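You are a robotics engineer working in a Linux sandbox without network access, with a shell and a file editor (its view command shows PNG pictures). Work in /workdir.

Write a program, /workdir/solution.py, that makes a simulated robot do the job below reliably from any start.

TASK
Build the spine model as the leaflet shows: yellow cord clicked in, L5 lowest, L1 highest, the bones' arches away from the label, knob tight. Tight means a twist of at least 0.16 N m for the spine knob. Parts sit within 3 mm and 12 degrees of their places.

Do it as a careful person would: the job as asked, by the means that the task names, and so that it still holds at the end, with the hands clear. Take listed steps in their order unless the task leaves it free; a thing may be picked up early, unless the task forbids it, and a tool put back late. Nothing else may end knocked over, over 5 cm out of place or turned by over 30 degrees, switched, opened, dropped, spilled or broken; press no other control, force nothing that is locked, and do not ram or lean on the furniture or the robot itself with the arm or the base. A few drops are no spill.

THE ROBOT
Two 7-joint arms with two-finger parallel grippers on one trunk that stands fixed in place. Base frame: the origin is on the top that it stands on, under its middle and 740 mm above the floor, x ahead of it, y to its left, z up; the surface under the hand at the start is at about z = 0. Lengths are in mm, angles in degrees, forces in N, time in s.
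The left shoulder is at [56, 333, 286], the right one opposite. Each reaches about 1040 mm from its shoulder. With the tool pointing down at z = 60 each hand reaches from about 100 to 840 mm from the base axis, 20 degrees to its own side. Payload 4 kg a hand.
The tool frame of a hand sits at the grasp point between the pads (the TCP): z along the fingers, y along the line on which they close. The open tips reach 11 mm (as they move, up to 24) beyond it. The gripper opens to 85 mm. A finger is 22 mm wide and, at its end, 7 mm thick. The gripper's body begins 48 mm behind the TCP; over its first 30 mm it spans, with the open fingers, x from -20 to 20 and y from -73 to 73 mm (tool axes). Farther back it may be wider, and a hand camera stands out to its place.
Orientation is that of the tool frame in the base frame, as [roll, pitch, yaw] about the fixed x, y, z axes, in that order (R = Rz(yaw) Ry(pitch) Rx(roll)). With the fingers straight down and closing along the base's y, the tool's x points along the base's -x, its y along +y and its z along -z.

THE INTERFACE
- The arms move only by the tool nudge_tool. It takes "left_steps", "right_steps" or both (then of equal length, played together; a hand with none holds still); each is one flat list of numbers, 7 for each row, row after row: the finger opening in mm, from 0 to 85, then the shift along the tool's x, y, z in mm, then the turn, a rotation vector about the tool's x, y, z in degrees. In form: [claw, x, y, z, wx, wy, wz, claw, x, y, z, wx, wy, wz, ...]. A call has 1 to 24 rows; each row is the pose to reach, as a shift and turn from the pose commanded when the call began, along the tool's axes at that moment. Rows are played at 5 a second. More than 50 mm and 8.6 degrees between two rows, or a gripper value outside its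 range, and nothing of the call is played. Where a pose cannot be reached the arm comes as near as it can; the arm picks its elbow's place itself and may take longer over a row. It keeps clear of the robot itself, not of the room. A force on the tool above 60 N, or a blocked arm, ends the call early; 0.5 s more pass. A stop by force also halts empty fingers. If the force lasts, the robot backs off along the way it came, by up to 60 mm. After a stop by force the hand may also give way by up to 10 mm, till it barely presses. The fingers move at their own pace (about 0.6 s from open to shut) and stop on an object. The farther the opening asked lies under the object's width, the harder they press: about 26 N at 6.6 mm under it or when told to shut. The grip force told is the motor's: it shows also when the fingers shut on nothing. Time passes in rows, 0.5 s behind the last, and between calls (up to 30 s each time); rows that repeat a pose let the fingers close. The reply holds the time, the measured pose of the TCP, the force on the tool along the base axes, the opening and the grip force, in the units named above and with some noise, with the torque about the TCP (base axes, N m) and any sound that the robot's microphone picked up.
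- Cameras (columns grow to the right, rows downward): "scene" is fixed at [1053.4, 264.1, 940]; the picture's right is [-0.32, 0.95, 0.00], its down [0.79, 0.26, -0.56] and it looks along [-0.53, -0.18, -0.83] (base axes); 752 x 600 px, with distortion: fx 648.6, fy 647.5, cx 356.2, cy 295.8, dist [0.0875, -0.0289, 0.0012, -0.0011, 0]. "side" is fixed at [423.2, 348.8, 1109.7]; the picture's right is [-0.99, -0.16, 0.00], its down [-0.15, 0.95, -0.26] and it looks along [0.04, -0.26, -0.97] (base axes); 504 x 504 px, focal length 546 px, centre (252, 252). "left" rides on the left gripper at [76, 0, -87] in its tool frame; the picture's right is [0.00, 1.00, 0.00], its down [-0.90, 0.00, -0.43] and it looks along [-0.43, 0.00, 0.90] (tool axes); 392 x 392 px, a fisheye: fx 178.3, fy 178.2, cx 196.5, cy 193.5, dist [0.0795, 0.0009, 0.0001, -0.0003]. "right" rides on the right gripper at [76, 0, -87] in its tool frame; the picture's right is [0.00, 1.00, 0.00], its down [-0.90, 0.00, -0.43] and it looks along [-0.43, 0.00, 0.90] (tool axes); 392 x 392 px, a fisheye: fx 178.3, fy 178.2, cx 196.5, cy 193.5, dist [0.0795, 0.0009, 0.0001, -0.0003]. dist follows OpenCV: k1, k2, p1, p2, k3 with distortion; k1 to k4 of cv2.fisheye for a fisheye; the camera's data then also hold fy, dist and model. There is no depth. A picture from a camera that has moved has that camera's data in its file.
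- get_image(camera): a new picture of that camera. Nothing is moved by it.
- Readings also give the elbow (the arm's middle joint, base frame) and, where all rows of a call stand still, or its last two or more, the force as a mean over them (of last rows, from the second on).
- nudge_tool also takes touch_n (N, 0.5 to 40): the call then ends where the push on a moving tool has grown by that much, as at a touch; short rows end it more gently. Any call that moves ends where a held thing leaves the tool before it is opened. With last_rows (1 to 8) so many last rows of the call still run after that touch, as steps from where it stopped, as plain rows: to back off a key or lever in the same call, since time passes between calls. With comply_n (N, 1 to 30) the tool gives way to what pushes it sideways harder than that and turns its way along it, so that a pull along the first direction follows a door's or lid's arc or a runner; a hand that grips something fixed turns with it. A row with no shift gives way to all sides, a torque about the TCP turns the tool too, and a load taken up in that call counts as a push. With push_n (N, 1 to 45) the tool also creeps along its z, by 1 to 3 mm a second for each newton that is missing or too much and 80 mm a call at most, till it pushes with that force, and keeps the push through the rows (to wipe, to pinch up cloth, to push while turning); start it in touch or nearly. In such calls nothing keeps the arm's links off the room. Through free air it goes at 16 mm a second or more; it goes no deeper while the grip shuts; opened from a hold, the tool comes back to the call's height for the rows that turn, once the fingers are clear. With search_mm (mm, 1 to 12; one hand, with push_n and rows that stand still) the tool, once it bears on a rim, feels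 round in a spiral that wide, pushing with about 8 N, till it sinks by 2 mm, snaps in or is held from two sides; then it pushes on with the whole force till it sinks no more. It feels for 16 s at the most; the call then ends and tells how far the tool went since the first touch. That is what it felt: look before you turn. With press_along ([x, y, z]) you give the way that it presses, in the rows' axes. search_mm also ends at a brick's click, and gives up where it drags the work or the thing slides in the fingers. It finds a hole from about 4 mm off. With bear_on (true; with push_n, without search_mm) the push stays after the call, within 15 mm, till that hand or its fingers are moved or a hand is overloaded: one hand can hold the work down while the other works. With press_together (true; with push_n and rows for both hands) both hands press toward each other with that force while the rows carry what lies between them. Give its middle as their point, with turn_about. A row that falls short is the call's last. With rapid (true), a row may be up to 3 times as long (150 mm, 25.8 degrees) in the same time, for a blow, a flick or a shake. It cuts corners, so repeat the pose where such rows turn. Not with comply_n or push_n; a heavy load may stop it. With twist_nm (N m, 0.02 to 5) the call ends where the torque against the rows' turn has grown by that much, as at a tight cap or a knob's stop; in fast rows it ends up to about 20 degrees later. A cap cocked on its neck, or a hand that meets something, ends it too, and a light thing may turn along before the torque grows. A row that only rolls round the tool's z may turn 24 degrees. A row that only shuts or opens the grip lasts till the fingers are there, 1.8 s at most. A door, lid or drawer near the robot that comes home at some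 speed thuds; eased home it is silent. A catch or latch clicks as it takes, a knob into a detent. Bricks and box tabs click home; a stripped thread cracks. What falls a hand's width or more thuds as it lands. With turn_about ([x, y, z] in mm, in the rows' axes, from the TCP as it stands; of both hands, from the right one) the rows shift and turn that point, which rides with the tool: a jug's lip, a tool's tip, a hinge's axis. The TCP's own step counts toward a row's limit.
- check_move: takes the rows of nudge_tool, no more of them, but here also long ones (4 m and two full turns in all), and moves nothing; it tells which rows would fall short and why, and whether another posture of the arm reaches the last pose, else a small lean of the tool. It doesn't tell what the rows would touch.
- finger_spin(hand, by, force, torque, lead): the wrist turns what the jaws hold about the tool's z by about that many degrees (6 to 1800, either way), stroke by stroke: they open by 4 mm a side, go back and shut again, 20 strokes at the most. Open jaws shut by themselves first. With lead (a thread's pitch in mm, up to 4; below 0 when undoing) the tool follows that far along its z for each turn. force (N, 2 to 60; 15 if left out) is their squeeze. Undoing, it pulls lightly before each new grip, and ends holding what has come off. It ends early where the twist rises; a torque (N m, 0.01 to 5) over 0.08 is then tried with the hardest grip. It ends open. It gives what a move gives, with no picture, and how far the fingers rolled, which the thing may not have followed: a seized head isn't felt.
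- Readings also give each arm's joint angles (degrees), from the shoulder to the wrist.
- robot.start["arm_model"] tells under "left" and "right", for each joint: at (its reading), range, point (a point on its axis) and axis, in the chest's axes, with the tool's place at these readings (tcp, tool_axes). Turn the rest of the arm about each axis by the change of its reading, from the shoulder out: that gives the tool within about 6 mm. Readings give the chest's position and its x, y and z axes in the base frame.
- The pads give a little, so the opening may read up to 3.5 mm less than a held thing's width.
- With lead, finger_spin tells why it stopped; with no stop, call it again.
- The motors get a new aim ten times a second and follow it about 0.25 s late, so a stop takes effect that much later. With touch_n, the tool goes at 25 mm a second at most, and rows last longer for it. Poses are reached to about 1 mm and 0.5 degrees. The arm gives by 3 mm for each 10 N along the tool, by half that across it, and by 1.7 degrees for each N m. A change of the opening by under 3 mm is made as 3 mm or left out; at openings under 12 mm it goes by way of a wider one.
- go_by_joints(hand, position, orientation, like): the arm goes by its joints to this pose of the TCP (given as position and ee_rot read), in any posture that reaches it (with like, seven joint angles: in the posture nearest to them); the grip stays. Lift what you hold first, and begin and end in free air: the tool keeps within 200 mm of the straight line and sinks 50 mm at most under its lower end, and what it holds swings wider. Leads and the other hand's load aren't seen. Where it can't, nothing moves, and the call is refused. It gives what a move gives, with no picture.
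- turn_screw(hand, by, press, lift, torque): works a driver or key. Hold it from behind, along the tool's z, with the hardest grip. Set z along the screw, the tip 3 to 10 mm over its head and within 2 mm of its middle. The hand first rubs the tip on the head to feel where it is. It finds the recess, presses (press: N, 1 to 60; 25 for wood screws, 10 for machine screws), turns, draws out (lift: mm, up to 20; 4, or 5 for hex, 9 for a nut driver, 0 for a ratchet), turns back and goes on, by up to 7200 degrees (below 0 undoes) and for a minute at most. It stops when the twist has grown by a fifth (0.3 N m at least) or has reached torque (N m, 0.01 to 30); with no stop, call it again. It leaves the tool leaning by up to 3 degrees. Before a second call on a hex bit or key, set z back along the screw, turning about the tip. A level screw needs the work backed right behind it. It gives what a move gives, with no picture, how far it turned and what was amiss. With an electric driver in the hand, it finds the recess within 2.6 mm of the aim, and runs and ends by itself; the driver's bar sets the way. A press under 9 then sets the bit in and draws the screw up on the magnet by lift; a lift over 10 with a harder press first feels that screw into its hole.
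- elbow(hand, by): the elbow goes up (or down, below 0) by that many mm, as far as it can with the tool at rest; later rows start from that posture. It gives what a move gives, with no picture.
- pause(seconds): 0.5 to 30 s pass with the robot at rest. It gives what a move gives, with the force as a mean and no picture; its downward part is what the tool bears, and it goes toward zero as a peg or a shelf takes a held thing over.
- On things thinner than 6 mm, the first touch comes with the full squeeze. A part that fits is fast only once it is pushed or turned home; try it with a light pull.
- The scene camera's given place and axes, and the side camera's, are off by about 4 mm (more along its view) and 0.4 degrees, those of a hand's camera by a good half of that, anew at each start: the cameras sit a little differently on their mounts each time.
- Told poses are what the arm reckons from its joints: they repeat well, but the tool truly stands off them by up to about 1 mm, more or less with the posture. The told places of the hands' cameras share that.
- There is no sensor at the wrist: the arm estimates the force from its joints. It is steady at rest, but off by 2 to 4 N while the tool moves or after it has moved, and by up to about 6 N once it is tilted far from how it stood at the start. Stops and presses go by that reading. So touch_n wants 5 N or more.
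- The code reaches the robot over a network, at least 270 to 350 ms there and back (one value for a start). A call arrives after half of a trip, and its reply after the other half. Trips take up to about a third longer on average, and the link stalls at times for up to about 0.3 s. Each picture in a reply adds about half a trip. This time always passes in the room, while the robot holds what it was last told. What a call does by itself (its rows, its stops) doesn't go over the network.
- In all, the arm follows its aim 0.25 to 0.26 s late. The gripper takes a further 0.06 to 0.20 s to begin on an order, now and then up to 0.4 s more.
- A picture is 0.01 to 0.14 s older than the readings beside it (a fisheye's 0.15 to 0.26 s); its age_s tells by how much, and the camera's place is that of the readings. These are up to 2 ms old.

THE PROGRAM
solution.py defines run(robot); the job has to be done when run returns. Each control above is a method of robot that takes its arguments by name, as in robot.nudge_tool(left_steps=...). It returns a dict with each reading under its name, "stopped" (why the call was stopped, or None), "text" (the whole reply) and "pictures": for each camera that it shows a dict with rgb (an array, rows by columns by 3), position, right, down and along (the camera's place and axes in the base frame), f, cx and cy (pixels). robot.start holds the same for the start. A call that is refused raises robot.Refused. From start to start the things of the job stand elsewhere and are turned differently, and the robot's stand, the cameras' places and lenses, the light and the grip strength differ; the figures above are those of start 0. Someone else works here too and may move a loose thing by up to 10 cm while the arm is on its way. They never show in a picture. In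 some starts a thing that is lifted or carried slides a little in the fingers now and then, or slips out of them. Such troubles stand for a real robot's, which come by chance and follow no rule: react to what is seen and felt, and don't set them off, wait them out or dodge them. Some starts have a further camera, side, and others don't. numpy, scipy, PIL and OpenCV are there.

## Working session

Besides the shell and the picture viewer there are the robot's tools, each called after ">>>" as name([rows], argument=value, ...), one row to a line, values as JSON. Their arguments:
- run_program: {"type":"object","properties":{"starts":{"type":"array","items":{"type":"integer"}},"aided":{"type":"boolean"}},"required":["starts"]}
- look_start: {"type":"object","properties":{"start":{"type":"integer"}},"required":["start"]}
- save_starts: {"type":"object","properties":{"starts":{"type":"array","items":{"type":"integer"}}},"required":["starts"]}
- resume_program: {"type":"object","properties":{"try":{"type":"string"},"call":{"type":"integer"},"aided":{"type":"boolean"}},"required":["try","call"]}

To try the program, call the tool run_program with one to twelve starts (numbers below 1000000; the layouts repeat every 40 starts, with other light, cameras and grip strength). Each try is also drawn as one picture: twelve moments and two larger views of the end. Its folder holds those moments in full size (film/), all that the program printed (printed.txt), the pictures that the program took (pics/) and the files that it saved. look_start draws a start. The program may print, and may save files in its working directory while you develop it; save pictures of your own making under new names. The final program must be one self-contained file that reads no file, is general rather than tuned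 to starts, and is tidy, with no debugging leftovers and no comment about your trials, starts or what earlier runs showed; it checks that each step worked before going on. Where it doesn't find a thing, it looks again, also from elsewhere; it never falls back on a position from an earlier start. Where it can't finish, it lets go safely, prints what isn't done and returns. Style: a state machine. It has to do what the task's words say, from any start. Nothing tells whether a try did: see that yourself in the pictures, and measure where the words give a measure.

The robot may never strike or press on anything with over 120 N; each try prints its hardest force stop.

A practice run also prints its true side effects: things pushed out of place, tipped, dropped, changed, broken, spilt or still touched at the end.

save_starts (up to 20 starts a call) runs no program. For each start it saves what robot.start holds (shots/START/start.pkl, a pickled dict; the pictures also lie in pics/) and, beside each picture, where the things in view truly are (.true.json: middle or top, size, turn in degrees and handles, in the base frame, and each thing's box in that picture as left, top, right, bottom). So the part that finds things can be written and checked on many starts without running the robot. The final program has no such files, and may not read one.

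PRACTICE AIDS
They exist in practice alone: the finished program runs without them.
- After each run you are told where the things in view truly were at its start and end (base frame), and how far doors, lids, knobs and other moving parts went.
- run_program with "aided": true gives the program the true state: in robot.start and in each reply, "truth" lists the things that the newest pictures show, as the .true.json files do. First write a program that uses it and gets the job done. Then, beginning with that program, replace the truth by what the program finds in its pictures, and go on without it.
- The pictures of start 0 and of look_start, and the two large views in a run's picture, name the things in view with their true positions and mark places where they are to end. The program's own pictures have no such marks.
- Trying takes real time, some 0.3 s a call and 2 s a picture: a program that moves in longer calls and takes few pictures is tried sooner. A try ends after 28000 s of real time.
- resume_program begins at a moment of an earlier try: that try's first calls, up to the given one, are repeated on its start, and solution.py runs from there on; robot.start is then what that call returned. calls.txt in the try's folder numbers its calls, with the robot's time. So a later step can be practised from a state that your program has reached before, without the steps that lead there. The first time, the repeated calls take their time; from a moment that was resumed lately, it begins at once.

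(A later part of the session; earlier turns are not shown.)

>>> run_program(starts=[64,65,67,68,70,71,72,73])

```text
start 64: the program ran to its end; ended at 764 s after 346 calls; force stops 0; side effects: none; picture: runs/026_start64/film.png
truly, at the start (base frame, mm): spine stand middle [596.0, 10.0, 121.0], turned 84.0 degrees; sacrum middle [345.0, 264.0, 18.0], turned 159.0 degrees; spinal disc middle [473.0, -19.0, 5.0], turned 79.0 degrees; vertebra middle [748.0, 70.0, 15.0], turned -29.0 degrees; spinal disc middle [389.0, 73.0, 5.0], turned 93.0 degrees; vertebra middle [771.0, -79.0, 15.0], turned 158.0 degrees; spinal disc middle [177.0, 94.0, 5.0], turned 170.0 degrees; vertebra middle [573.0, 205.0, 15.0], turned 120.0 degrees; spinal disc middle [413.0, 178.0, 5.0], turned 172.0 degrees; vertebra middle [452.0, -133.0, 15.0], turned 71.0 degrees; spinal disc middle [203.0, -208.0, 5.0], turned -34.0 degrees; vertebra middle [898.0, 131.0, 15.0], turned 114.0 degrees; spinal disc middle [476.0, 63.0, 5.0], turned -169.0 degrees; yellow nerve cord middle [186.0, 22.0, 96.0], turned -100.0 degrees; spine knob middle [405.0, -11.0, 8.0], turned 80.0 degrees; leaflet middle [754.0, -281.0, 133.0], turned -175.0 degrees
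truly, at the end (base frame, mm): spine stand middle [596.0, 10.0, 121.0], turned 84.0 degrees; sacrum middle [585.0, 12.0, 38.0], turned 79.0 degrees; spinal disc middle [473.0, -19.0, 5.0], turned 79.0 degrees; vertebra middle [748.0, 70.0, 15.0], turned -29.0 degrees; spinal disc middle [389.0, 73.0, 5.0], turned 93.0 degrees; vertebra middle [771.0, -79.0, 15.0], turned 158.0 degrees; spinal disc middle [177.0, 94.0, 5.0], turned 170.0 degrees; vertebra middle [573.0, 205.0, 15.0], turned 120.0 degrees; spinal disc middle [413.0, 178.0, 5.0], turned 172.0 degrees; vertebra middle [452.0, -133.0, 15.0], turned 71.0 degrees; spinal disc middle [203.0, -208.0, 5.0], turned -34.0 degrees; vertebra middle [898.0, 131.0, 15.0], turned 114.0 degrees; spinal disc middle [476.0, 63.0, 5.0], turned -169.0 degrees; yellow nerve cord middle [324.0, -5.0, 4.0], turned -12.0 degrees; spine knob middle [405.0, -11.0, 8.0], turned 80.0 degrees; cord block middle [186.0, 22.0, 16.0], turned 170.0 degrees
Setback in carry: test release.
Setback in plug_in: the cord does not snap in.
Setback in plug_in: the cord does not snap in.
Setback in plug_in: the cord does not snap in.
Setback in choose: the left arm did not get where it was sent.
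Setback in recover: the left arm did not get where it was sent.
Setback in recover: the left arm did not get where it was sent.
Setback in recover: the left arm did not get where it was sent.
Setback in recover: the left arm did not get where it was sent.
Setback in give_up: the left arm did not get where it was sent.
Not done: cord, disc, L5, disc, L4, disc, L3, disc, L2, disc, L1, disc, knob.
Setback in finish: the left arm did not get where it was sent.

start 65: the program ran to its end; ended at 484 s after 204 calls; force stops 0; side effects: spine cord is still touched; picture: runs/026_start65/film.png
truly, at the start (base frame, mm): spine stand middle [469.0, 44.0, 121.0], turned -176.0 degrees; sacrum middle [418.0, -125.0, 18.0], turned 142.0 degrees; spinal disc middle [482.0, 206.0, 5.0], turned -178.0 degrees; vertebra middle [788.0, 193.0, 15.0], turned 11.0 degrees; spinal disc middle [251.0, -148.0, 5.0], turned -91.0 degrees; vertebra middle [794.0, -30.0, 15.0], turned 102.0 degrees; spinal disc middle [372.0, 277.0, 5.0], turned -98.0 degrees; vertebra middle [651.0, 99.0, 15.0], turned -75.0 degrees; spinal disc middle [347.0, -27.0, 5.0], turned 18.0 degrees; vertebra middle [666.0, -56.0, 15.0], turned -63.0 degrees; spinal disc middle [402.0, 176.0, 5.0], turned 110.0 degrees; vertebra middle [953.0, 66.0, 15.0], turned -60.0 degrees; spinal disc middle [250.0, 50.0, 5.0], turned 173.0 degrees; yellow nerve cord middle [259.0, -51.0, 96.0], turned -101.0 degrees; spine knob middle [221.0, 152.0, 8.0], turned -29.0 degrees; cord block middle [259.0, -51.0, 16.0], turned 169.0 degrees
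truly, at the end (base frame, mm): spine stand middle [469.0, 44.0, 121.0], turned -176.0 degrees; sacrum middle [470.0, 33.0, 38.0], turned -176.0 degrees; spinal disc middle [482.0, 206.0, 5.0], turned -178.0 degrees; vertebra middle [788.0, 193.0, 15.0], turned 11.0 degrees; spinal disc middle [251.0, -148.0, 5.0], turned -91.0 degrees; vertebra middle [794.0, -30.0, 15.0], turned 102.0 degrees; spinal disc middle [372.0, 277.0, 5.0], turned -98.0 degrees; vertebra middle [651.0, 99.0, 15.0], turned -75.0 degrees; spinal disc middle [347.0, -27.0, 5.0], turned 18.0 degrees; vertebra middle [666.0, -56.0, 15.0], turned -63.0 degrees; spinal disc middle [402.0, 176.0, 5.0], turned 110.0 degrees; vertebra middle [953.0, 66.0, 15.0], turned -60.0 degrees; spinal disc middle [250.0, 50.0, 5.0], turned 173.0 degrees; yellow nerve cord middle [473.0, 3.0, 275.0], turned 140.0 degrees; spine knob middle [221.0, 152.0, 8.0], turned -29.0 degrees; muscle stimulator middle [295.0, -790.0, 37.0], turned 0.0 degrees
Setback in approach: the sacrum is not where it was.
Setback in carry: test release.
Setback in plug_in: the cord does not snap in.
Setback in recover: the left arm did not get where it was sent.
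Setback in recover: the left arm did not get where it was sent.
Setback in recover: the left arm did not get where it was sent.
Setback in recover: the left arm did not get where it was sent.
Setback in recover: the left arm did not get where it was sent.
Setback in recover: the left arm did not get where it was sent.
Setback in recover: the left arm did not get where it was sent.
Setback in give_up: the left arm did not get where it was sent.
Not done: cord, disc, L5, disc, L4, disc, L3, disc, L2, disc, L1, disc, knob.
Setback in finish: the left arm did not get where it was sent.

start 67: the program ran to its end; ended at 287 s after 109 calls; force stops 0; side effects: none; picture: runs/026_start67/film.png
truly, at the start (base frame, mm): spine stand middle [474.0, -65.0, 121.0], turned 3.0 degrees; sacrum middle [325.0, -48.0, 18.0], turned 75.0 degrees; spinal disc middle [576.0, 246.0, 5.0], turned 87.0 degrees; vertebra middle [785.0, 182.0, 15.0], turned -9.0 degrees; spinal disc middle [379.0, 125.0, 5.0], turned -138.0 degrees; vertebra middle [798.0, -75.0, 15.0], turned 12.0 degrees; spinal disc middle [196.0, 247.0, 5.0], turned -73.0 degrees; vertebra middle [633.0, 75.0, 15.0], turned -16.0 degrees; spinal disc middle [530.0, 131.0, 5.0], turned -48.0 degrees; vertebra middle [621.0, -80.0, 15.0], turned 160.0 degrees; spinal disc middle [276.0, 101.0, 5.0], turned 75.0 degrees; vertebra middle [935.0, 11.0, 15.0], turned -179.0 degrees; spinal disc middle [160.0, 148.0, 5.0], turned 46.0 degrees; yellow nerve cord middle [190.0, 26.0, 96.0], turned -120.0 degrees; spine knob middle [207.0, -205.0, 8.0], turned -151.0 degrees; cord block middle [190.0, 26.0, 16.0], turned 150.0 degrees
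truly, at the end (base frame, mm): spine stand middle [474.0, -65.0, 121.0], turned 3.0 degrees; sacrum middle [473.0, -54.0, 38.0], turned 3.0 degrees; spinal disc middle [576.0, 246.0, 5.0], turned 87.0 degrees; vertebra middle [785.0, 182.0, 15.0], turned -9.0 degrees; spinal disc middle [379.0, 125.0, 5.0], turned -138.0 degrees; vertebra middle [798.0, -75.0, 15.0], turned 12.0 degrees; spinal disc middle [196.0, 247.0, 5.0], turned -73.0 degrees; vertebra middle [633.0, 75.0, 15.0], turned -16.0 degrees; spinal disc middle [530.0, 131.0, 5.0], turned -48.0 degrees; vertebra middle [621.0, -80.0, 15.0], turned 160.0 degrees; spinal disc middle [276.0, 101.0, 5.0], turned 75.0 degrees; vertebra middle [935.0, 11.0, 15.0], turned -179.0 degrees; spinal disc middle [160.0, 148.0, 5.0], turned 46.0 degrees; yellow nerve cord middle [472.0, -37.0, 134.0], turned -13.0 degrees; spine knob middle [207.0, -205.0, 8.0], turned -151.0 degrees; muscle stimulator middle [295.0, -790.0, 37.0], turned 0.0 degrees
Setback in carry: test release.
Not done: disc, L5, disc, L4, disc, L3, disc, L2, disc, L1, disc, knob.

start 68: the program ran to its end; ended at 480 s after 211 calls; force stops 0; side effects: none; picture: runs/026_start68/film.png
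truly, at the start (base frame, mm): spine stand middle [436.0, 33.0, 121.0], turned -173.0 degrees; sacrum middle [98.0, -2.0, 18.0], turned -77.0 degrees; spinal disc middle [215.0, -57.0, 5.0], turned 84.0 degrees; vertebra middle [621.0, 54.0, 15.0], turned -96.0 degrees; spinal disc middle [402.0, -197.0, 5.0], turned 68.0 degrees; vertebra middle [727.0, -89.0, 15.0], turned -68.0 degrees; spinal disc middle [205.0, 37.0, 5.0], turned -171.0 degrees; vertebra middle [440.0, 204.0, 15.0], turned -68.0 degrees; spinal disc middle [299.0, 158.0, 5.0], turned 37.0 degrees; vertebra middle [596.0, -84.0, 15.0], turned 46.0 degrees; spinal disc middle [175.0, 220.0, 5.0], turned 113.0 degrees; vertebra middle [872.0, 155.0, 15.0], turned 128.0 degrees; spinal disc middle [286.0, -168.0, 5.0], turned 147.0 degrees; yellow nerve cord middle [301.0, -63.0, 96.0], turned -88.0 degrees; spine knob middle [280.0, 45.0, 8.0], turned -168.0 degrees; cord block middle [301.0, -63.0, 16.0], turned -178.0 degrees
truly, at the end (base frame, mm): spine stand middle [436.0, 33.0, 121.0], turned -173.0 degrees; sacrum middle [437.0, 23.0, 38.0], turned -174.0 degrees; spinal disc middle [215.0, -57.0, 5.0], turned 84.0 degrees; vertebra middle [621.0, 54.0, 15.0], turned -96.0 degrees; spinal disc middle [402.0, -197.0, 5.0], turned 68.0 degrees; vertebra middle [727.0, -89.0, 15.0], turned -68.0 degrees; spinal disc middle [205.0, 37.0, 5.0], turned -171.0 degrees; vertebra middle [440.0, 204.0, 15.0], turned -68.0 degrees; spinal disc middle [299.0, 158.0, 5.0], turned 37.0 degrees; vertebra middle [596.0, -84.0, 15.0], turned 46.0 degrees; spinal disc middle [175.0, 220.0, 5.0], turned 113.0 degrees; vertebra middle [872.0, 155.0, 15.0], turned 128.0 degrees; spinal disc middle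 [286.0, -168.0, 5.0], turned 147.0 degrees; yellow nerve cord middle [439.0, 6.0, 134.0], turned 30.0 degrees; spine knob middle [280.0, 45.0, 8.0], turned -168.0 degrees; muscle stimulator middle [245.0, -790.0, 37.0], turned 0.0 degrees
Setback in approach: the sacrum is not where it was.
Setback in pick: the hand met something at the sacrum.
Setback in carry: test release.
Not done: disc, L5, disc, L4, disc, L3, disc, L2, disc, L1, disc, knob.

start 70: the program ran to its end; ended at 284 s after 106 calls; force stops 0; side effects: none; picture: runs/026_start70/film.png
truly, at the start (base frame, mm): spine stand middle [467.0, 32.0, 121.0], turned 179.0 degrees; sacrum middle [384.0, -184.0, 18.0], turned -150.0 degrees; spinal disc middle [350.0, 23.0, 5.0], turned 140.0 degrees; vertebra middle [664.0, 214.0, 15.0], turned -29.0 degrees; spinal disc middle [486.0, -122.0, 5.0], turned -166.0 degrees; vertebra middle [768.0, -79.0, 15.0], turned -16.0 degrees; spinal disc middle [141.0, -54.0, 5.0], turned -61.0 degrees; vertebra middle [497.0, 196.0, 15.0], turned 113.0 degrees; spinal disc middle [197.0, 139.0, 5.0], turned -134.0 degrees; vertebra middle [630.0, -30.0, 15.0], turned 151.0 degrees; spinal disc middle [348.0, 229.0, 5.0], turned 59.0 degrees; vertebra middle [798.0, 44.0, 15.0], turned -84.0 degrees; spinal disc middle [315.0, 121.0, 5.0], turned -14.0 degrees; yellow nerve cord middle [243.0, -81.0, 96.0], turned -73.0 degrees; spine knob middle [255.0, 64.0, 8.0], turned 172.0 degrees; cord block middle [243.0, -81.0, 16.0], turned -163.0 degrees
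truly, at the end (base frame, mm): spine stand middle [467.0, 32.0, 121.0], turned 179.0 degrees; sacrum middle [468.0, 21.0, 38.0], turned 179.0 degrees; spinal disc middle [350.0, 23.0, 5.0], turned 140.0 degrees; vertebra middle [664.0, 214.0, 15.0], turned -29.0 degrees; spinal disc middle [486.0, -122.0, 5.0], turned -166.0 degrees; vertebra middle [768.0, -79.0, 15.0], turned -16.0 degrees; spinal disc middle [141.0, -54.0, 5.0], turned -61.0 degrees; vertebra middle [497.0, 196.0, 15.0], turned 113.0 degrees; spinal disc middle [197.0, 139.0, 5.0], turned -134.0 degrees; vertebra middle [630.0, -30.0, 15.0], turned 151.0 degrees; spinal disc middle [348.0, 229.0, 5.0], turned 59.0 degrees; vertebra middle [798.0, 44.0, 15.0], turned -84.0 degrees; spinal disc middle [315.0, 121.0, 5.0], turned -14.0 degrees; yellow nerve cord middle [467.0, 4.0, 134.0], turned 4.0 degrees; spine knob middle [255.0, 64.0, 8.0], turned 172.0 degrees; muscle stimulator middle [245.0, -790.0, 37.0], turned 0.0 degrees
Setback in carry: test release.
Not done: disc, L5, disc, L4, disc, L3, disc, L2, disc, L1, disc, knob.

start 71: the program ran to its end; ended at 522 s after 249 calls; force stops 0; side effects: none; picture: runs/026_start71/film.png
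truly, at the start (base frame, mm): spine stand middle [437.0, 191.0, 121.0], turned 99.0 degrees; sacrum middle [293.0, -145.0, 18.0], turned -159.0 degrees; spinal disc middle [610.0, 192.0, 5.0], turned 169.0 degrees; vertebra middle [716.0, -31.0, 15.0], turned -91.0 degrees; spinal disc middle [281.0, 196.0, 5.0], turned 168.0 degrees; vertebra middle [889.0, 126.0, 15.0], turned -79.0 degrees; spinal disc middle [230.0, 61.0, 5.0], turned 3.0 degrees; vertebra middle [505.0, 33.0, 15.0], turned 32.0 degrees; spinal disc middle [388.0, -114.0, 5.0], turned -73.0 degrees; vertebra middle [570.0, -92.0, 15.0], turned -88.0 degrees; spinal disc middle [370.0, 68.0, 5.0], turned -27.0 degrees; vertebra middle [837.0, -74.0, 15.0], turned -14.0 degrees; spinal disc middle [156.0, 107.0, 5.0], turned 148.0 degrees; yellow nerve cord middle [162.0, -94.0, 96.0], turned -113.0 degrees; spine knob middle [104.0, 43.0, 8.0], turned -82.0 degrees; leaflet middle [730.0, -285.0, 133.0], turned 176.0 degrees
truly, at the end (base frame, mm): spine stand middle [437.0, 192.0, 121.0], turned 99.0 degrees; sacrum middle [426.0, 190.0, 38.0], turned 95.0 degrees; spinal disc middle [610.0, 192.0, 5.0], turned 169.0 degrees; vertebra middle [716.0, -31.0, 15.0], turned -91.0 degrees; spinal disc middle [281.0, 196.0, 5.0], turned 168.0 degrees; vertebra middle [889.0, 126.0, 15.0], turned -79.0 degrees; spinal disc middle [230.0, 61.0, 5.0], turned 3.0 degrees; vertebra middle [505.0, 33.0, 15.0], turned 32.0 degrees; spinal disc middle [388.0, -114.0, 5.0], turned -73.0 degrees; vertebra middle [570.0, -92.0, 15.0], turned -88.0 degrees; spinal disc middle [370.0, 68.0, 5.0], turned -27.0 degrees; vertebra middle [837.0, -74.0, 15.0], turned -14.0 degrees; spinal disc middle [156.0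, 107.0, 5.0], turned 148.0 degrees; yellow nerve cord middle [265.0, -143.0, 4.0], turned -31.0 degrees; spine knob middle [104.0, 43.0, 8.0], turned -82.0 degrees; muscle stimulator middle [245.0, -790.0, 37.0], turned 0.0 degrees
Setback in carry: test release.
Setback in plug_in: the stand is not where it was.
Setback in plug_in: the stand is not where it was.
Setback in plug_in: the stand is not where it was.
Setback in plug_in: the stand is not where it was.
Setback in plug_in: the stand is not where it was.
Setback in plug_in: the stand is not where it was.
Setback in plug_in: the stand is not where it was.
Setback in plug_in: the stand is not where it was.
Not done: cord, disc, L5, disc, L4, disc, L3, disc, L2, disc, L1, disc, knob.

start 72: the program ran to its end; ended at 282 s after 113 calls; force stops 0; side effects: none; picture: runs/026_start72/film.png
truly, at the start (base frame, mm): spine stand middle [452.0, 39.0, 121.0], turned 168.0 degrees; sacrum middle [442.0, -121.0, 18.0], turned 36.0 degrees; spinal disc middle [342.0, 173.0, 5.0], turned -69.0 degrees; vertebra middle [609.0, 230.0, 15.0], turned -115.0 degrees; spinal disc middle [430.0, 196.0, 5.0], turned -88.0 degrees; vertebra middle [810.0, -85.0, 15.0], turned -149.0 degrees; spinal disc middle [208.0, 148.0, 5.0], turned 43.0 degrees; vertebra middle [634.0, 70.0, 15.0], turned 14.0 degrees; spinal disc middle [291.0, -39.0, 5.0], turned -150.0 degrees; vertebra middle [765.0, 261.0, 15.0], turned -38.0 degrees; spinal disc middle [173.0, -150.0, 5.0], turned -24.0 degrees; vertebra middle [618.0, -67.0, 15.0], turned -161.0 degrees; spinal disc middle [281.0, 63.0, 5.0], turned -128.0 degrees; yellow nerve cord middle [302.0, -129.0, 96.0], turned -72.0 degrees; spine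 knob middle [160.0, -63.0, 8.0], turned -88.0 degrees; cord block middle [302.0, -129.0, 16.0], turned -162.0 degrees
truly, at the end (base frame, mm): spine stand middle [452.0, 39.0, 121.0], turned 168.0 degrees; sacrum middle [450.0, 28.0, 38.0], turned 168.0 degrees; spinal disc middle [342.0, 173.0, 5.0], turned -69.0 degrees; vertebra middle [609.0, 230.0, 15.0], turned -115.0 degrees; spinal disc middle [430.0, 196.0, 5.0], turned -88.0 degrees; vertebra middle [810.0, -85.0, 15.0], turned -149.0 degrees; spinal disc middle [208.0, 148.0, 5.0], turned 43.0 degrees; vertebra middle [634.0, 70.0, 15.0], turned 14.0 degrees; spinal disc middle [291.0, -39.0, 5.0], turned -150.0 degrees; vertebra middle [765.0, 261.0, 15.0], turned -38.0 degrees; spinal disc middle [173.0, -150.0, 5.0], turned -24.0 degrees; vertebra middle [618.0, -67.0, 15.0], turned -161.0 degrees; spinal disc middle [281.0, 63.0, 5.0], turned -128.0 degrees; yellow nerve cord middle [446.0, 11.0, 134.0], turned 5.0 degrees; spine knob middle [160.0, -63.0, 8.0], turned -88.0 degrees; muscle stimulator middle [295.0, -790.0, 37.0], turned 0.0 degrees
Setback in carry: test release.
Not done: disc, L5, disc, L4, disc, L3, disc, L2, disc, L1, disc, knob.

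start 73: the program ran to its end; ended at 1187 s after 561 calls; force stops 0; side effects: none; picture: runs/026_start73/film.png
truly, at the start (base frame, mm): spine stand middle [447.0, 27.0, 121.0], turned -178.0 degrees; sacrum middle [427.0, -117.0, 18.0], turned -40.0 degrees; spinal disc middle [568.0, 207.0, 5.0], turned -27.0 degrees; vertebra middle [698.0, 86.0, 15.0], turned -87.0 degrees; spinal disc middle [412.0, 157.0, 5.0], turned -21.0 degrees; vertebra middle [705.0, -70.0, 15.0], turned -15.0 degrees; spinal disc middle [331.0, 95.0, 5.0], turned 34.0 degrees; vertebra middle [586.0, 67.0, 15.0], turned 173.0 degrees; spinal disc middle [324.0, -73.0, 5.0], turned -159.0 degrees; vertebra middle [594.0, -95.0, 15.0], turned 178.0 degrees; spinal disc middle [169.0, -110.0, 5.0], turned -3.0 degrees; vertebra middle [860.0, 36.0, 15.0], turned -97.0 degrees; spinal disc middle [255.0, 111.0, 5.0], turned -27.0 degrees; yellow nerve cord middle [122.0, -9.0, 96.0], turned -125.0 degrees; spine knob middle [214.0, 21.0, 8.0], turned 14.0 degrees; leaflet middle [714.0, -281.0, 133.0], turned 173.0 degrees
truly, at the end (base frame, mm): spine stand middle [447.0, 27.0, 121.0], turned -178.0 degrees; sacrum middle [448.0, 16.0, 38.0], turned -177.0 degrees; spinal disc middle [568.0, 207.0, 5.0], turned -27.0 degrees; vertebra middle [698.0, 86.0, 15.0], turned -87.0 degrees; spinal disc middle [412.0, 157.0, 5.0], turned -21.0 degrees; vertebra middle [705.0, -70.0, 15.0], turned -15.0 degrees; spinal disc middle [331.0, 95.0, 5.0], turned 34.0 degrees; vertebra middle [586.0, 67.0, 15.0], turned 173.0 degrees; spinal disc middle [324.0, -73.0, 5.0], turned -159.0 degrees; vertebra middle [594.0, -95.0, 15.0], turned 178.0 degrees;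 spinal disc middle [169.0, -110.0, 5.0], turned -3.0 degrees; vertebra middle [860.0, 36.0, 15.0], turned -97.0 degrees; spinal disc middle [255.0, 111.0, 5.0], turned -27.0 degrees; yellow nerve cord middle [314.0, -187.0, 4.0], turned -152.0 degrees; spine knob middle [214.0, 21.0, 8.0], turned 14.0 degrees; muscle stimulator middle [245.0, -790.0, 37.0], turned 0.0 degrees
Setback in carry: test release.
Setback in plug_in: the cord does not snap in.
Setback in plug_in: the cord does not snap in.
Setback in approach: the left arm did not get where it was sent.
Setback in plug_in: the cord does not snap in.
Setback in carry: the cord did not get where it was sent.
Setback in plug_in: the cord does not snap in.
Setback in approach: the cord is not where it was.
Setback in carry: the cord did not get where it was sent.
Not done: cord, disc, L5, disc, L4, disc, L3, disc, L2, disc, L1, disc, knob.
```

```bash
cd /workdir; for s in 64 65 67 70; do echo == $s; awk '/CHAOS/{f=1} f' runs/026_start$s/log.txt | grep -v " stand \[" | cut -c1-260 | head -48; done
```

```text
== 64
184 p18 CHAOS any cord [282.1 -13.5 127.6]
186 p18   reply carry [283.0 -14.9 305.4] 20.4 (heard: thud)
186 p18 SETBACK carry test release 
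211 p24   drift left [0.00 1.50 2.10]
214 p26 cord scores (0.40 0.00 0.90) [309.3 -219.4 4.50] 97.8 90.0
214 p26 survey 8 [595.7 11.2 0.00] 83.2 leaflet 0.90 [748.0 -184.0 0.00] -176.0 ((disc [412.7 178.4]) (disc [202.5 -207.5]) (disc [388.8 73.9]) (disc [177.3 95.2]) (L2 [454.3 -132.4]) (L4 [771.6 -74.7]) (disc [476.0 63.2]) (L5 [746.5 69.1]) (disc [473.0 -18.0]
214 p26   cannot 13 left hand would fall short: row 12 (row 12: joint 4 at its end (1 is at the shoulder); short by 42.0 mm and 0.0 degrees; another posture of the arm reaches the last pose)
214 p26   rejected cord left False 0.00 45 True 156.7
214 p26 plan cord left  [0.00 0.00 161.0] 0.00 55 [285.5 -46.1 27.3] 156.8 [545.2 17.2 245.0] 26.0 18 26
252 p27   drift left [1.15 -1.21 -1.54]
252 p28 near cord [-1.94 0.43 0.00] -1.25 1.00
258 p28 grip cord 8.90 [0.31 0.56 -0.38]
269 p29 held cord 0.97 [-2.11 0.56 2.60] [-0.45 -1.14 0.00]
269 p29 socket [-1.48 0.37 20.0] 0.68 -0.01
271 p29   drift left [-0.63 0.86 1.18]
275 p29 cord (0 0) [2.85 0.82 44.6] [-0.40 -0.20 2.00]
279 p29 push [9.70 -2.48 44.9] [-0.50 -0.20 19.6]
282 p30 held cord 0.41 [-3.19 -8.06 3.63] [3.28 -1.69 -0.00]
282 p30 socket [0.01 3.74 20.0] 0.55 -6.93
288 p30 cord (0 0) [1.84 -0.49 44.7] [-0.20 -1.10 2.20]
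292 p30 push [10.4 -2.61 44.7] [0.60 -0.60 18.1]
295 p31 held cord 0.31 [-9.12 -4.79 9.28] [1.99 -4.52 -0.00]
295 p31 socket [-0.43 3.92 20.0] 0.50 -7.01
300 p31 cord (0 1) [2.31 0.06 57.8] [-1.30 -0.70 -1.90]
303 p32 held cord 1.00 [5.90 5.90 -5.74] [-1.19 2.85 0.00]
303 p32 socket [0.17 2.80 20.0] 0.69 -6.45
306 p32   drift left [-0.76 -0.45 -0.66]
309 p32 cord (0 -1) [0.35 0.18 45.3] [0.00 -0.50 2.00]
313 p32 push [7.86 -4.11 45.1] [0.50 -0.50 18.1]
316 p33 held cord 0.66 [-3.57 -8.68 3.16] [3.45 -1.78 -0.00]
316 p33 socket [0.17 4.88 20.0] 0.53 -6.61
318 p33   drift left [-0.06 0.89 -0.04]
321 p33 cord (1.80 0) [0.64 -0.81 58.1] [0.20 -1.60 -1.30]
324 p34 held cord 0.93 [0.98 7.69 -0.38] [-2.69 0.46 0.00]
324 p34 socket [-1.28 1.05 20.0] 0.69 -6.07
326 p34   drift left [0.09 0.14 -0.94]
330 p34 cord (-1.80 0) [0.09 -1.14 45.5] [0.40 -0.20 2.80]
334 p34 push [7.20 -3.83 45.3] [0.40 -0.40 18.8]
337 p35 held cord 0.72 [-3.13 -7.85 2.58] [3.21 -1.53 -0.00]
337 p35 socket [-2.71 4.05 20.0] 0.51 -6.70
339 p35   drift left [-0.86 -0.00 0.54]
342 p35 cord (0 2) [0.77 -1.69 58.1] [0.70 -1.00 -1.40]
345 p36 held cord 0.86 [1.01 7.17 -0.37] [-2.77 0.47 0.00]
345 p36 socket [1.05 2.31 20.0] 0.66 -6.23
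347 p36   drift left [-0.46 1.41 -0.37]
351 p36 cord (0 -2) [0.29 -0.88 45.6] [-0.70 -1.10 2.40]
355 p36 push [8.01 -3.23 45.6] [-1.10 -0.60 18.9]
358 p37 held cord 0.76 [-3.35 -8.28 2.61] [3.26 -1.60 -0.00]
== 65
245 p28 CHAOS any cord [456.4 6.06 127.8]
246 p28 SETBACK carry test release 
272 p34   drift left [-1.00 -0.10 2.40]
275 p36 cord scores (0.27 0.00 0.99) [328.7 -288.3 4.50] 105.8 90.0
275 p36 survey 8 [470.1 43.5 0.00] -175.2 leaflet 0.89 [724.0 -184.0 0.00] 180.0 ((disc [251.5 -148.9]) (disc [250.4 49.1]) (disc [348.0 -28.3]) (disc [402.9 174.9]) (disc [482.7 205.4]) (disc [372.7 275.6]) (knob [221.4 151.9]) (L1 [951.5 64.2]) (L2 [664.6 -5
275 p36   cannot 34 left hand would fall short: row 20, 21, 22 (row 20: joint 6 at its end (1 is at the shoulder); short by 24.0 mm and 10.0 degrees; another posture of the arm reaches the last pose)
275 p36 plan cord left  [0.00 0.00 109.0] 0.00 55 [295.3 -169.9 27.3] 170.6 [468.0 -6.70 193.0] 118.3 13 24
305 p37   drift left [0.68 0.29 -1.64]
305 p38 near cord [-0.09 2.87 0.00] 0.99 1.00
311 p38 grip cord 8.80 [0.69 -0.25 -0.28]
319 p39 held cord 0.76 [-0.67 -0.08 0.79] [0.39 -0.52 -0.00]
319 p39 socket [0.22 -0.86 20.0] 0.66 -1.50
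321 p39   drift left [-0.19 -0.44 0.84]
325 p39 cord (0 0) [1.26 0.26 44.9] [-1.50 -1.10 6.90]
329 p39 push [2.69 0.95 37.4] [-0.30 1.20 16.6]
332 p40 held cord 0.76 [-6.24 -0.13 6.56] [-0.01 -4.47 0.00]
332 p40 socket [0.57 -0.59 20.0] 0.66 -1.51
334 p40   drift left [0.31 0.26 0.75]
338 p40 cord (0 0) [1.85 -0.10 49.9] [-0.50 -0.50 1.10]
341 p40 push [1.75 1.50 45.0] [-0.40 1.00 17.9]
344 p41 held cord 0.83 [-3.09 -0.04 2.89] [0.13 -2.09 -0.00]
344 p41 socket [0.56 -2.05 20.0] 0.63 -0.93
350 p41 cord (0 1) [-0.92 -0.34 42.0] [-0.50 -0.20 1.10]
354 p41 push [-0.85 -0.37 28.3] [0.00 0.10 2.30]
357 p42 held cord 0.79 [1.50 -0.80 -1.42] [0.43 1.03 -0.00]
357 p42 socket [0.06 0.38 20.0] 0.63 -2.09
360 p42   drift left [-0.36 -0.40 -0.69]
363 p42 cord (0 -1) [-1.12 -0.37 42.2] [-1.10 1.00 1.90]
367 p42 push [-0.94 -0.22 28.6] [-0.60 0.20 1.10]
370 p43 held cord 0.79 [3.38 -0.35 -3.35] [0.17 2.37 -0.00]
370 p43 socket [-1.45 -0.92 20.0] 0.63 -1.64
373 p43   drift left [0.15 0.34 0.76]
376 p43 cord (1.80 0) [-0.96 0.47 41.4] [-1.30 0.10 0.30]
380 p43 push [-0.64 -0.05 27.8] [-1.50 1.00 1.80]
384 p44 held cord 0.79 [1.93 0.47 -2.06] [0.04 1.41 -0.00]
384 p44 socket [1.67 -0.50 20.0] 0.62 -1.87
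390 p44 cord (-1.80 0) [-0.49 0.23 41.4] [0.50 -1.10 1.20]
393 p44 push [-1.08 -0.27 27.0] [1.00 0.00 0.70]
397 p45 held cord 0.72 [1.35 -0.43 -1.53] [0.18 1.03 -0.00]
397 p45 socket [0.27 -2.39 20.0] 0.66 -1.98
403 p45 cord (0 2) [-0.61 -0.49 41.5] [0.60 1.50 0.90]
406 p45 push [-0.71 -0.39 26.8] [0.40 -0.60 1.10]
410 p46 held cord 0.76 [-0.03 0.09 -0.03] [0.05 0.02 -0.00]
410 p46 socket [-0.18 1.62 20.0] 0.62 -2.14
412 p46   drift left [0.13 0.30 -0.97]
416 p46 cord (0 -2) [-0.57 -0.37 42.6] [-1.40 1.20 0.20]
420 p46 push [-0.93 -0.76 28.5] [0.20 0.60 1.80]
423 p47 held cord 0.72 [2.98 0.14 -3.52] [-0.12 2.31 0.00]
== 67
173 p18 CHAOS any cord [329.1 -35.9 127.2]
175 p18   reply carry [329.1 -35.0 305.0] 20.4 (heard: thud)
175 p18 SETBACK carry test release 
207 p26 cord scores (0.25 0.00 0.98) [344.2 -14.9 4.50] 52.6 90.0
207 p26 survey 8 [473.4 -64.4 0.00] 4.27 leaflet 0.90 [812.0 -168.0 0.00] 174.0 ((disc [379.1 126.3]) (L4 [799.1 -75.5]) (L2 [622.2 -75.6]) (L5 [785.4 180.5]) (disc [276.0 102.2]) (disc [530.1 131.4]) (L3 [633.2 73.5]) (disc [196.1 248.7]) (disc [160.6 149.2])
207 p26 plan cord left  [0.00 0.00 161.0] 0.00 45 [452.6 126.6 26.0] 80.0 [451.2 -28.9 248.2] 21.8 16 24
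247 p27   drift left [0.17 -0.79 -1.44]
247 p28 near cord [-0.37 0.25 0.00] -0.33 1.00
253 p28 grip cord 8.80 [-0.22 0.45 0.28]
261 p29 held cord 1.00 [-1.78 -0.97 1.50] [0.19 -0.79 -0.00]
261 p29 socket [-0.88 0.77 20.0] 0.66 0.80
264 p29   drift left [0.88 0.49 0.72]
268 p29 cord (0 0) [0.49 -0.85 44.9] [-2.50 -0.50 6.50]
271 p29   reply plug_in [455.2 -29.9 221.8] 8.80 (heard: snap)
271 p29 push [5.38 -4.45 44.0] [-4.10 1.90 23.7]
271 p29 pushed [454.2 -28.7 206.6] [455.2 -29.9 221.8] [-4.10 1.90 23.7]
274 p29 unloaded [454.2 -28.7 206.6] [454.5 -29.9 221.8] [-2.30 0.00 1.60]
278 p30 seated cord 0.65 
287 p30 real 439.6
== 70
181 p18 CHAOS any cord [467.4 1.94 70.0]
182 p18 SETBACK carry test release 
215 p26 cord scores (0.55 0.87 0.10) [466.4 2.67 44.0] 89.3 0.00
215 p26 survey 8 [467.2 30.5 0.00] 179.3 leaflet 0.88 [716.0 -200.0 0.00] 178.0 ((disc [350.0 22.3]) (disc [197.1 138.0]) (disc [314.5 120.3]) (disc [141.2 -55.2]) (disc [349.1 227.7]) (disc [485.2 -123.4]) (L1 [795.7 41.6]) (L5 [663.3 210.2]) (L3 [498.1 195.7
215 p26 plan cord left  [0.00 0.00 167.0] 0.00 0.00 [466.4 2.67 221.4] 128.2 [466.9 2.49 247.4] 128.2 2 5
250 p28 near cord [-0.07 -2.39 0.00] 0.00 1.00
256 p28 grip cord 8.80 [0.36 -0.68 0.12]
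261 p29 held cord 1.00 [-2.94 0.05 -0.03] [0.04 -1.01 -0.00]
261 p29 socket [-0.28 -0.05 20.0] 0.64 -1.37
268 p29 cord (0 0) [0.17 0.22 44.1] [-0.40 -1.00 5.70]
272 p29   reply plug_in [467.8 -0.80 219.8] 8.80 (heard: snap)
272 p29 push [1.79 -3.03 42.3] [-2.80 -0.20 22.2]
272 p29 pushed [466.6 1.94 205.5] [467.8 -0.80 219.8] [-2.80 -0.20 22.2]
274 p29 unloaded [466.6 1.94 205.5] [467.5 -0.70 219.9] [-0.90 -0.70 1.00]
277 p30 seated cord 0.98 
284 p30 real 447.6
```

```bash
cd /workdir; for s in 64 65 73; do echo == $s; grep -E "short|SETBACK|plan " runs/026_start$s/log.txt | cut -c1-400 | head -24; done; echo; awk '/CHAOS/{f=1} f' runs/026_start71/log.txt | cut -c1-200 | head -20;  awk '/CHAOS/{f=1} f' runs/026_start68/log.txt | cut -c1-200 | head -20; grep -E "SETBACK|near|plan |grip " runs/026_start68/log.txt | cut -c1-200 | head -20
```

```text
== 64
35 p4 plan sacrum left  [0.00 11.0 28.0] 0.00 0.00 [350.8 264.4 32.9] 173.1 [590.1 12.9 287.9] 114.0 5 20
110 p12 plan sacrum left  [0.00 11.0 28.0] 0.00 0.00 [345.1 264.7 32.9] 172.8 [584.8 12.2 287.9] 114.3 5 22
167 p16 plan cord left  [0.00 0.00 167.0] 0.00 0.00 [188.1 19.9 183.4] 67.5 [568.0 13.6 247.4] 25.3 11 16
186 p18 SETBACK carry test release 
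214 p26   cannot 13 left hand would fall short: row 12 (row 12: joint 4 at its end (1 is at the shoulder); short by 42.0 mm and 0.0 degrees; another posture of the arm reaches the last pose)
214 p26 plan cord left  [0.00 0.00 161.0] 0.00 55 [285.5 -46.1 27.3] 156.8 [545.2 17.2 245.0] 26.0 18 26
398 p40 SETBACK plug_in the cord does not snap in 
420 p40 plan cord left  [0.00 0.00 161.0] 0.00 45 [328.8 -49.0 26.0] 154.0 [548.5 16.0 248.2] 25.9 18 26
562 p54 SETBACK plug_in the cord does not snap in 
583 p54 plan cord left  [0.00 0.00 161.0] 0.00 45 [264.6 -120.1 26.0] 259.1 [548.5 16.0 248.2] 25.9 28 36
733 p68 SETBACK plug_in the cord does not snap in 
757 p68   short left [287.9 -100.0 305.0] 320.4 -45.0 [295.8 -116.3 200.4] [83.6 65.3 37.2 37.4 -3.00 117.4 -134.5] [108.9 -51.1 458.0] 0, 0.0, 1.0]]
757 p68 SETBACK choose the left arm did not get where it was sent 
758 p68   short left [288.8 -103.0 305.0] 320.4 -44.7 [296.0 -116.9 206.5] [83.7 64.8 37.3 37.2 -2.90 117.6 -134.4] [108.9 -49.0 462.0] 0, 0.0, 1.0]]
758 p68 SETBACK recover the left arm did not get where it was sent 
759 p68   short left [289.0 -103.6 305.0] 320.5 -44.3 [295.8 -116.1 208.5] [83.1 63.9 34.4 37.9 -0.90 117.1 -134.8] [111.9 -45.9 468.0] 0, 0.0, 1.0]]
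759 p68 SETBACK recover the left arm did not get where it was sent 
760 p68   short left [288.8 -102.8 305.0] 320.0 -44.0 [296.0 -116.6 213.9] [83.8 63.7 37.4 37.7 -2.80 117.4 -133.7] [107.1 -46.0 469.0] 0, 0.0, 1.0]]
760 p68 SETBACK recover the left arm did not get where it was sent 
762 p68   short left [289.0 -103.3 305.0] 320.1 -43.6 [295.8 -116.3 218.3] [83.6 63.1 36.6 37.7 -2.10 117.5 -133.2] [108.0 -44.0 473.0] 0, 0.0, 1.0]]
762 p68 SETBACK recover the left arm did not get where it was sent 
763 p68   short left [291.1 -107.5 305.0] 319.5 -43.3 [295.5 -116.3 223.5] [83.8 62.5 36.7 37.9 -2.10 117.5 -133.2] [107.1 -42.1 476.9] 0, 0.0, 1.0]]
763 p68 SETBACK give_up the left arm did not get where it was sent 
764 p68   short left [290.8 -107.5 305.0] 319.6 -42.9 [295.5 -116.4 228.9] [83.8 61.9 36.7 38.0 -2.00 117.5 -133.2] [106.9 -40.0 480.9] 0, 0.0, 1.0]]
== 65
33 p4 plan sacrum left  [0.00 11.0 28.0] 0.00 0.00 [417.8 -127.4 32.9] 194.9 [472.1 31.9 287.9] 220.8 5 16
100 p12 plan sacrum left  [0.00 11.0 28.0] 0.00 0.00 [418.6 -126.8 32.9] 194.3 [470.7 32.6 287.9] 220.9 5 16
125 p14 SETBACK approach the sacrum is not where it was 
159 p22 plan sacrum left  [0.00 11.0 28.0] 0.00 0.00 [320.5 -136.0 32.9] 193.7 [471.3 32.9 287.9] 220.2 5 17
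224 p26 plan cord left  [0.00 0.00 167.0] 0.00 0.00 [259.6 -51.4 183.4] 62.4 [472.5 16.0 247.4] 132.2 13 17
246 p28 SETBACK carry test release 
275 p36   cannot 34 left hand would fall short: row 20, 21, 22 (row 20: joint 6 at its end (1 is at the shoulder); short by 24.0 mm and 10.0 degrees; another posture of the arm reaches the last pose)
275 p36 plan cord left  [0.00 0.00 109.0] 0.00 55 [295.3 -169.9 27.3] 170.6 [468.0 -6.70 193.0] 118.3 13 24
474 p50 SETBACK plug_in the cord does not snap in 
476 p50   short left [461.1 -3.98 305.0] 119.2 59.5 [468.6 -12.5 240.7] [70.5 70.9 50.7 32.3 5.90 117.6 67.5] [201.1 -44.0 418.9] 0, 0.0, 1.0]]
476 p50 SETBACK recover the left arm did not get where it was sent 
477 p50   short left [460.9 -6.08 305.0] 118.8 59.1 [468.5 -12.7 248.0] [71.1 70.6 52.7 32.5 4.90 117.5 69.0] [197.0 -44.9 420.0] 0, 0.0, 1.0]]
477 p50 SETBACK recover the left arm did not get where it was sent 
478 p50   short left [460.8 -6.27 305.0] 118.3 59.1 [468.8 -13.1 256.4] [71.3 69.7 52.8 32.7 5.40 117.3 69.4] [195.2 -43.0 426.9] 0, 0.0, 1.0]]
478 p50 SETBACK recover the left arm did not get where it was sent 
479 p50   short left [461.1 -6.67 305.0] 117.9 58.7 [468.4 -14.0 263.2] [71.5 69.2 52.8 32.7 5.90 117.4 70.1] [193.0 -41.9 431.0] 0, 0.0, 1.0]]
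479 p50 SETBACK recover the left arm did not get where it was sent 
480 p50   short left [464.6 -10.8 305.0] 117.4 58.8 [468.6 -15.1 269.0] [71.9 69.0 54.5 32.6 5.00 117.4 71.3] [190.0 -42.8 432.1] 0, 0.0, 1.0]]
480 p50 SETBACK recover the left arm did not get where it was sent 
481 p50   short left [464.8 -11.9 305.0] 117.0 58.6 [468.0 -13.6 273.7] [71.8 68.5 54.4 32.5 5.20 117.7 71.9] [190.9 -40.9 435.0] 0, 0.0, 1.0]]
481 p50 SETBACK recover the left arm did not get where it was sent 
482 p50   short left [464.2 -10.4 305.0] 117.0 58.3 [467.1 -14.5 278.6] [72.4 67.6 54.5 33.4 5.40 117.0 72.0] [186.0 -39.9 440.9] 0, 0.0, 1.0]]
482 p50 SETBACK recover the left arm did not get where it was sent 
483 p50   short left [463.3 -11.3 305.0] 116.5 58.0 [467.0 -15.5 285.1] [72.5 67.2 54.5 33.0 5.90 117.2 72.7] [185.1 -39.2 443.9] 0, 0.0, 1.0]]
== 73
34 p4 plan sacrum left  [0.00 11.0 28.0] 180.0 0.00 [425.3 -116.5 32.9] 191.7 [447.9 16.2 287.9] 42.0 5 31
102 p12 plan sacrum left  [0.00 11.0 28.0] 180.0 0.00 [427.5 -117.9 32.9] 191.3 [448.2 15.7 287.9] 42.0 5 31
157 p16 plan cord left  [0.00 0.00 167.0] 60.0 0.00 [121.4 -9.17 183.4] 139.8 [448.3 -1.57 247.4] 133.0 10 14
174 p18 SETBACK carry test release 
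203 p26   cannot 34 left hand would fall short: row 21, 22 (row 21: joint 6 at its end (1 is at the shoulder); short by 7.0 mm and 4.0 degrees; another posture of the arm reaches the last pose)
203 p26 plan cord left  [0.00 0.00 161.0] 0.00 55 [295.7 -41.7 39.7] 185.1 [443.3 -23.6 245.0] 119.1 14 23
401 p40 SETBACK plug_in the cord does not snap in 
403 p40   cannot 18 left hand would fall short: row 2, 3, 4, 5, 6, 16 (row 2: joint 6 at its end (1 is at the shoulder); short by 21.0 mm and 8.0 degrees; another posture of the arm reaches the last pose)
403 p40   cannot 18 left hand would fall short: row 2, 3, 4, 5, 16 (row 2: joint 6 at its end (1 is at the shoulder); short by 20.0 mm and 8.0 degrees; another posture of the arm reaches the last pose)
403 p40   cannot 18 left hand would fall short: row 2, 3, 15 (row 2: joint 6 at its end (1 is at the shoulder); short by 22.0 mm and 8.0 degrees; another posture of the arm reaches the last pose)
403 p40   cannot 13 left hand would fall short: row 2, 3 (row 2: joint 6 at its end (1 is at the shoulder); short by 32.0 mm and 8.0 degrees; another posture of the arm reaches the last pose)
403 p40   cannot 13 left hand would fall short: row 2 (row 2: joint 6 at its end (1 is at the shoulder); short by 27.0 mm and 8.0 degrees; another posture of the arm reaches the last pose)
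422 p40   cannot 30 left hand would fall short: row 18, 19, 20, 21, 22, 23, 24 (row 18: joint 6, 7 at its end (1 is at the shoulder); short by 14.0 mm and 7.0 degrees; another posture of the arm reaches the last pose)
422 p40   cannot 32 left hand would fall short: row 17, 18, 19, 20, 21, 22, 23, 24 (row 17: joint 6, 7 at its end (1 is at the shoulder); short by 6.0 mm and 4.0 degrees; another posture of the arm reaches the last pose)
422 p40   cannot 31 left hand would fall short: row 18, 19, 20, 21, 22, 23, 24 (row 18: joint 6, 7 at its end (1 is at the shoulder); short by 15.0 mm and 9.0 degrees; another posture of the arm reaches the last pose)
422 p40   cannot 33 left hand would fall short: row 17, 18, 19, 20, 21, 22, 23, 24 (row 17: joint 6, 7 at its end (1 is at the shoulder); short by 24.0 mm and 15.0 degrees; another posture of the arm reaches the last pose)
422 p40   cannot 33 left hand would fall short: row 17, 18, 19, 20, 21, 22, 23, 24 (row 17: joint 6, 7 at its end (1 is at the shoulder); short by 24.0 mm and 16.0 degrees; another posture of the arm reaches the last pose)
422 p40   cannot 34 left hand would fall short: row 16, 17, 18, 19, 20, 21, 22, 23, 24 (row 16: joint 6, 7 at its end (1 is at the shoulder); short by 10.0 mm and 7.0 degrees; another posture of the arm reaches the last pose)
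422 p40   cannot 30 left hand would fall short: row 20, 21, 22 (row 20: joint 6 at its end (1 is at the shoulder); short by 5.0 mm and 2.0 degrees; another posture of the arm reaches the last pose)
422 p40 plan cord left  [0.00 0.00 144.0] 0.00 55 [270.0 -109.1 27.3] 186.1 [443.6 -22.0 228.0] 119.0 14 25
588 p54 SETBACK plug_in the cord does not snap in 
590 p54   cannot 18 left hand would fall short: row 2, 3, 4, 5, 6, 7, 16 (row 2: joint 6 at its end (1 is at the shoulder); short by 18.0 mm and 8.0 degrees; another posture of the arm reaches the last pose)
590 p54   cannot 18 left hand would fall short: row 2, 3, 4, 5, 16 (row 2: joint 6 at its end (1 is at the shoulder); short by 17.0 mm and 7.0 degrees; another posture of the arm reaches the last pose)
590 p54   cannot 18 left hand would fall short: row 2, 3, 15 (row 2: joint 6 at its end (1 is at the shoulder); short by 17.0 mm and 7.0 degrees; another posture of the arm reaches the last pose)

168 p18 CHAOS any cord [269.3 -33.1 127.9]
169 p18   reply carry [269.4 -33.1 305.0] 19.5 (heard: thud)
169 p18 SETBACK carry test release 
192 p24   drift left [1.30 -2.50 0.00]
196 p26 stand [435.8 191.5 0.00] 0.85 [436.0 191.5 0.00] 98.6 0.82
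196 p26 stand [435.8 191.4 0.00] 0.85 [436.0 191.5 0.00] 98.6 0.82
196 p26 cord scores (0.18 0.00 0.97) [154.7 -188.4 4.50] 52.5 90.0
196 p26 survey 8 [436.0 191.5 0.00] 98.6 leaflet 0.91 [740.0 -188.0 0.00] 176.0 ((disc [370.2 68.1]) (disc [388.9 -114.2]) (disc [281.8 194.5]) (disc [609.2 190.4]) (L2 [565.6 -91.2]) (disc [229.9 60.
196 p26 plan cord left  [0.00 0.00 161.0] 0.00 55 [261.2 -49.5 27.3] 114.6 [387.6 177.8 245.0] 49.5 13 21
230 p27   drift left [-1.41 2.14 -1.24]
230 p28 near cord [-3.17 -0.53 0.00] 0.02 0.88
236 p28 grip cord 9.00 [0.72 0.41 0.82]
244 p29 stand [440.1 193.1 0.00] 0.35 [440.8 193.2 0.00] 96.4 0.30
244 p29 held cord 1.00 [-2.51 -0.30 3.03] [0.06 -1.34 -0.00]
244 p29 socket [-1.67 0.53 20.0] 0.73 -2.04
246 p29   drift left [1.75 -0.40 0.79]
250 p29 cord (0 0) [1.12 0.27 43.0] [1.50 0.70 2.40]
253 p29 push [4.28 -0.44 35.1] [1.40 0.40 15.1]
257 p30 SETBACK plug_in the stand is not where it was 
269 p30 down [209.9 -212.1 1.30] 57.3
362 p40 CHAOS any cord [438.2 3.80 128.8]
364 p40 SETBACK carry test release 
393 p48 stand [435.7 32.9 0.00] 0.68 [435.7 32.7 0.00] -173.0 1.00
393 p48 stand [435.6 32.8 0.00] 0.68 [435.6 32.7 0.00] -173.0 1.00
393 p48 cord scores (0.51 0.96 0.13) [438.1 5.48 44.0] 97.0 0.00
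393 p48 survey 8 [435.6 32.7 0.00] -173.0 leaflet 0.91 [704.0 -188.0 0.00] 180.0 ((disc [286.7 -169.1]) (disc [298.3 158.0]) (disc [215.3 -58.0]) (disc [205.3 37.1]) (disc [174.7 220.6]) (disc [403.1 
393 p48 plan cord left  [0.00 0.00 167.0] 0.00 0.00 [438.1 5.48 221.4] 137.6 [439.0 4.89 247.4] 137.6 2 5
425 p49   drift left [-0.72 -0.78 0.52]
425 p50 near cord [-0.23 0.76 0.00] 0.00 1.00
430 p50 grip cord 8.70 [0.41 0.55 -0.18]
435 p51 stand [435.9 33.3 0.00] 0.57 [435.9 33.3 0.00] -172.7 0.65
435 p51 held cord 1.00 [-0.82 1.19 0.00] [-0.11 -0.28 0.00]
435 p51 socket [-0.38 0.01 20.0] 0.55 -1.13
437 p51   drift left [0.65 0.72 -0.80]
440 p51 cord (0 0) [1.01 -1.48 54.7] [-1.10 1.00 0.80]
443 p52 stand [436.0 33.3 0.00] 0.58 [436.0 33.4 0.00] -172.7 0.60
443 p52 held cord 1.00 [-0.78 0.33 -0.00] [-0.01 -0.26 0.00]
443 p52 socket [-0.04 0.14 20.0] 0.66 -1.35
445 p52   drift left [-0.61 1.52 -0.60]
448 p52 cord (0 0) [1.02 0.03 54.1] [0.50 1.90 2.50]
33 p4 plan sacrum left fetch [0.00 11.0 28.0] 204 -42 [101.6 -2.70 33.0] 25.9 [388.1 325.9 78.0] 25.9 0 19
107 p12 plan sacrum left fetch [0.00 11.0 28.0] 204 -42 [101.6 -2.70 33.0] 25.9 [384.1 317.8 78.0] 25.9 0 19
137 p14 near sacrum [-23.3 -7.52 0.00] -175.2 0.70
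140 p14 plan sacrum left fetch [0.00 11.0 28.0] 24 -15 [98.1 -3.06 32.6] 31.3 [317.0 -264.7 77.6] 31.3 0 14
149 p16 SETBACK approach the sacrum is not where it was 
177 p23 plan sacrum left fetch [0.00 11.0 28.0] 16 -35 [99.8 -5.91 33.4] 24.4 [327.7 260.6 78.4] 24.3 0 13
220 p25 near sacrum [-0.16 0.67 0.00] -1.14 0.61
223 p25 SETBACK pick the hand met something at the sacrum 
251 p32 plan sacrum left fetch [0.00 11.0 28.0] 204 15 [98.1 -3.63 32.6] 210.4 [317.2 260.3 77.6] 210.3 0 18
288 p34 near sacrum [-0.42 0.28 0.00] -0.11 0.96
294 p34 grip sacrum 60.1 [0.26 -0.73 0.60]
309 p34 plan sacrum left  [0.00 11.0 28.0] 180.0 0.00 [315.3 259.9 32.9] 186.7 [437.5 22.1 287.9] 46.4 6 31
316 p36 near sacrum [-0.92 -1.12 0.00] 7.68 0.88
321 p36 grip sacrum 55.2 [0.08 -0.67 -0.04]
346 p38 plan cord left  [0.00 0.00 167.0] 0.00 0.00 [300.9 -64.0 183.4] 58.6 [438.6 4.82 247.4] 137.2 13 17
351 p40 near cord [-0.41 0.25 0.00] 0.00 0.88
357 p40 grip cord 8.70 [-0.39 -0.20 -0.88]
364 p40 SETBACK carry test release 
393 p48 plan cord left  [0.00 0.00 167.0] 0.00 0.00 [438.1 5.48 221.4] 137.6 [439.0 4.89 247.4] 137.6 2 5
425 p50 near cord [-0.23 0.76 0.00] 0.00 1.00
```

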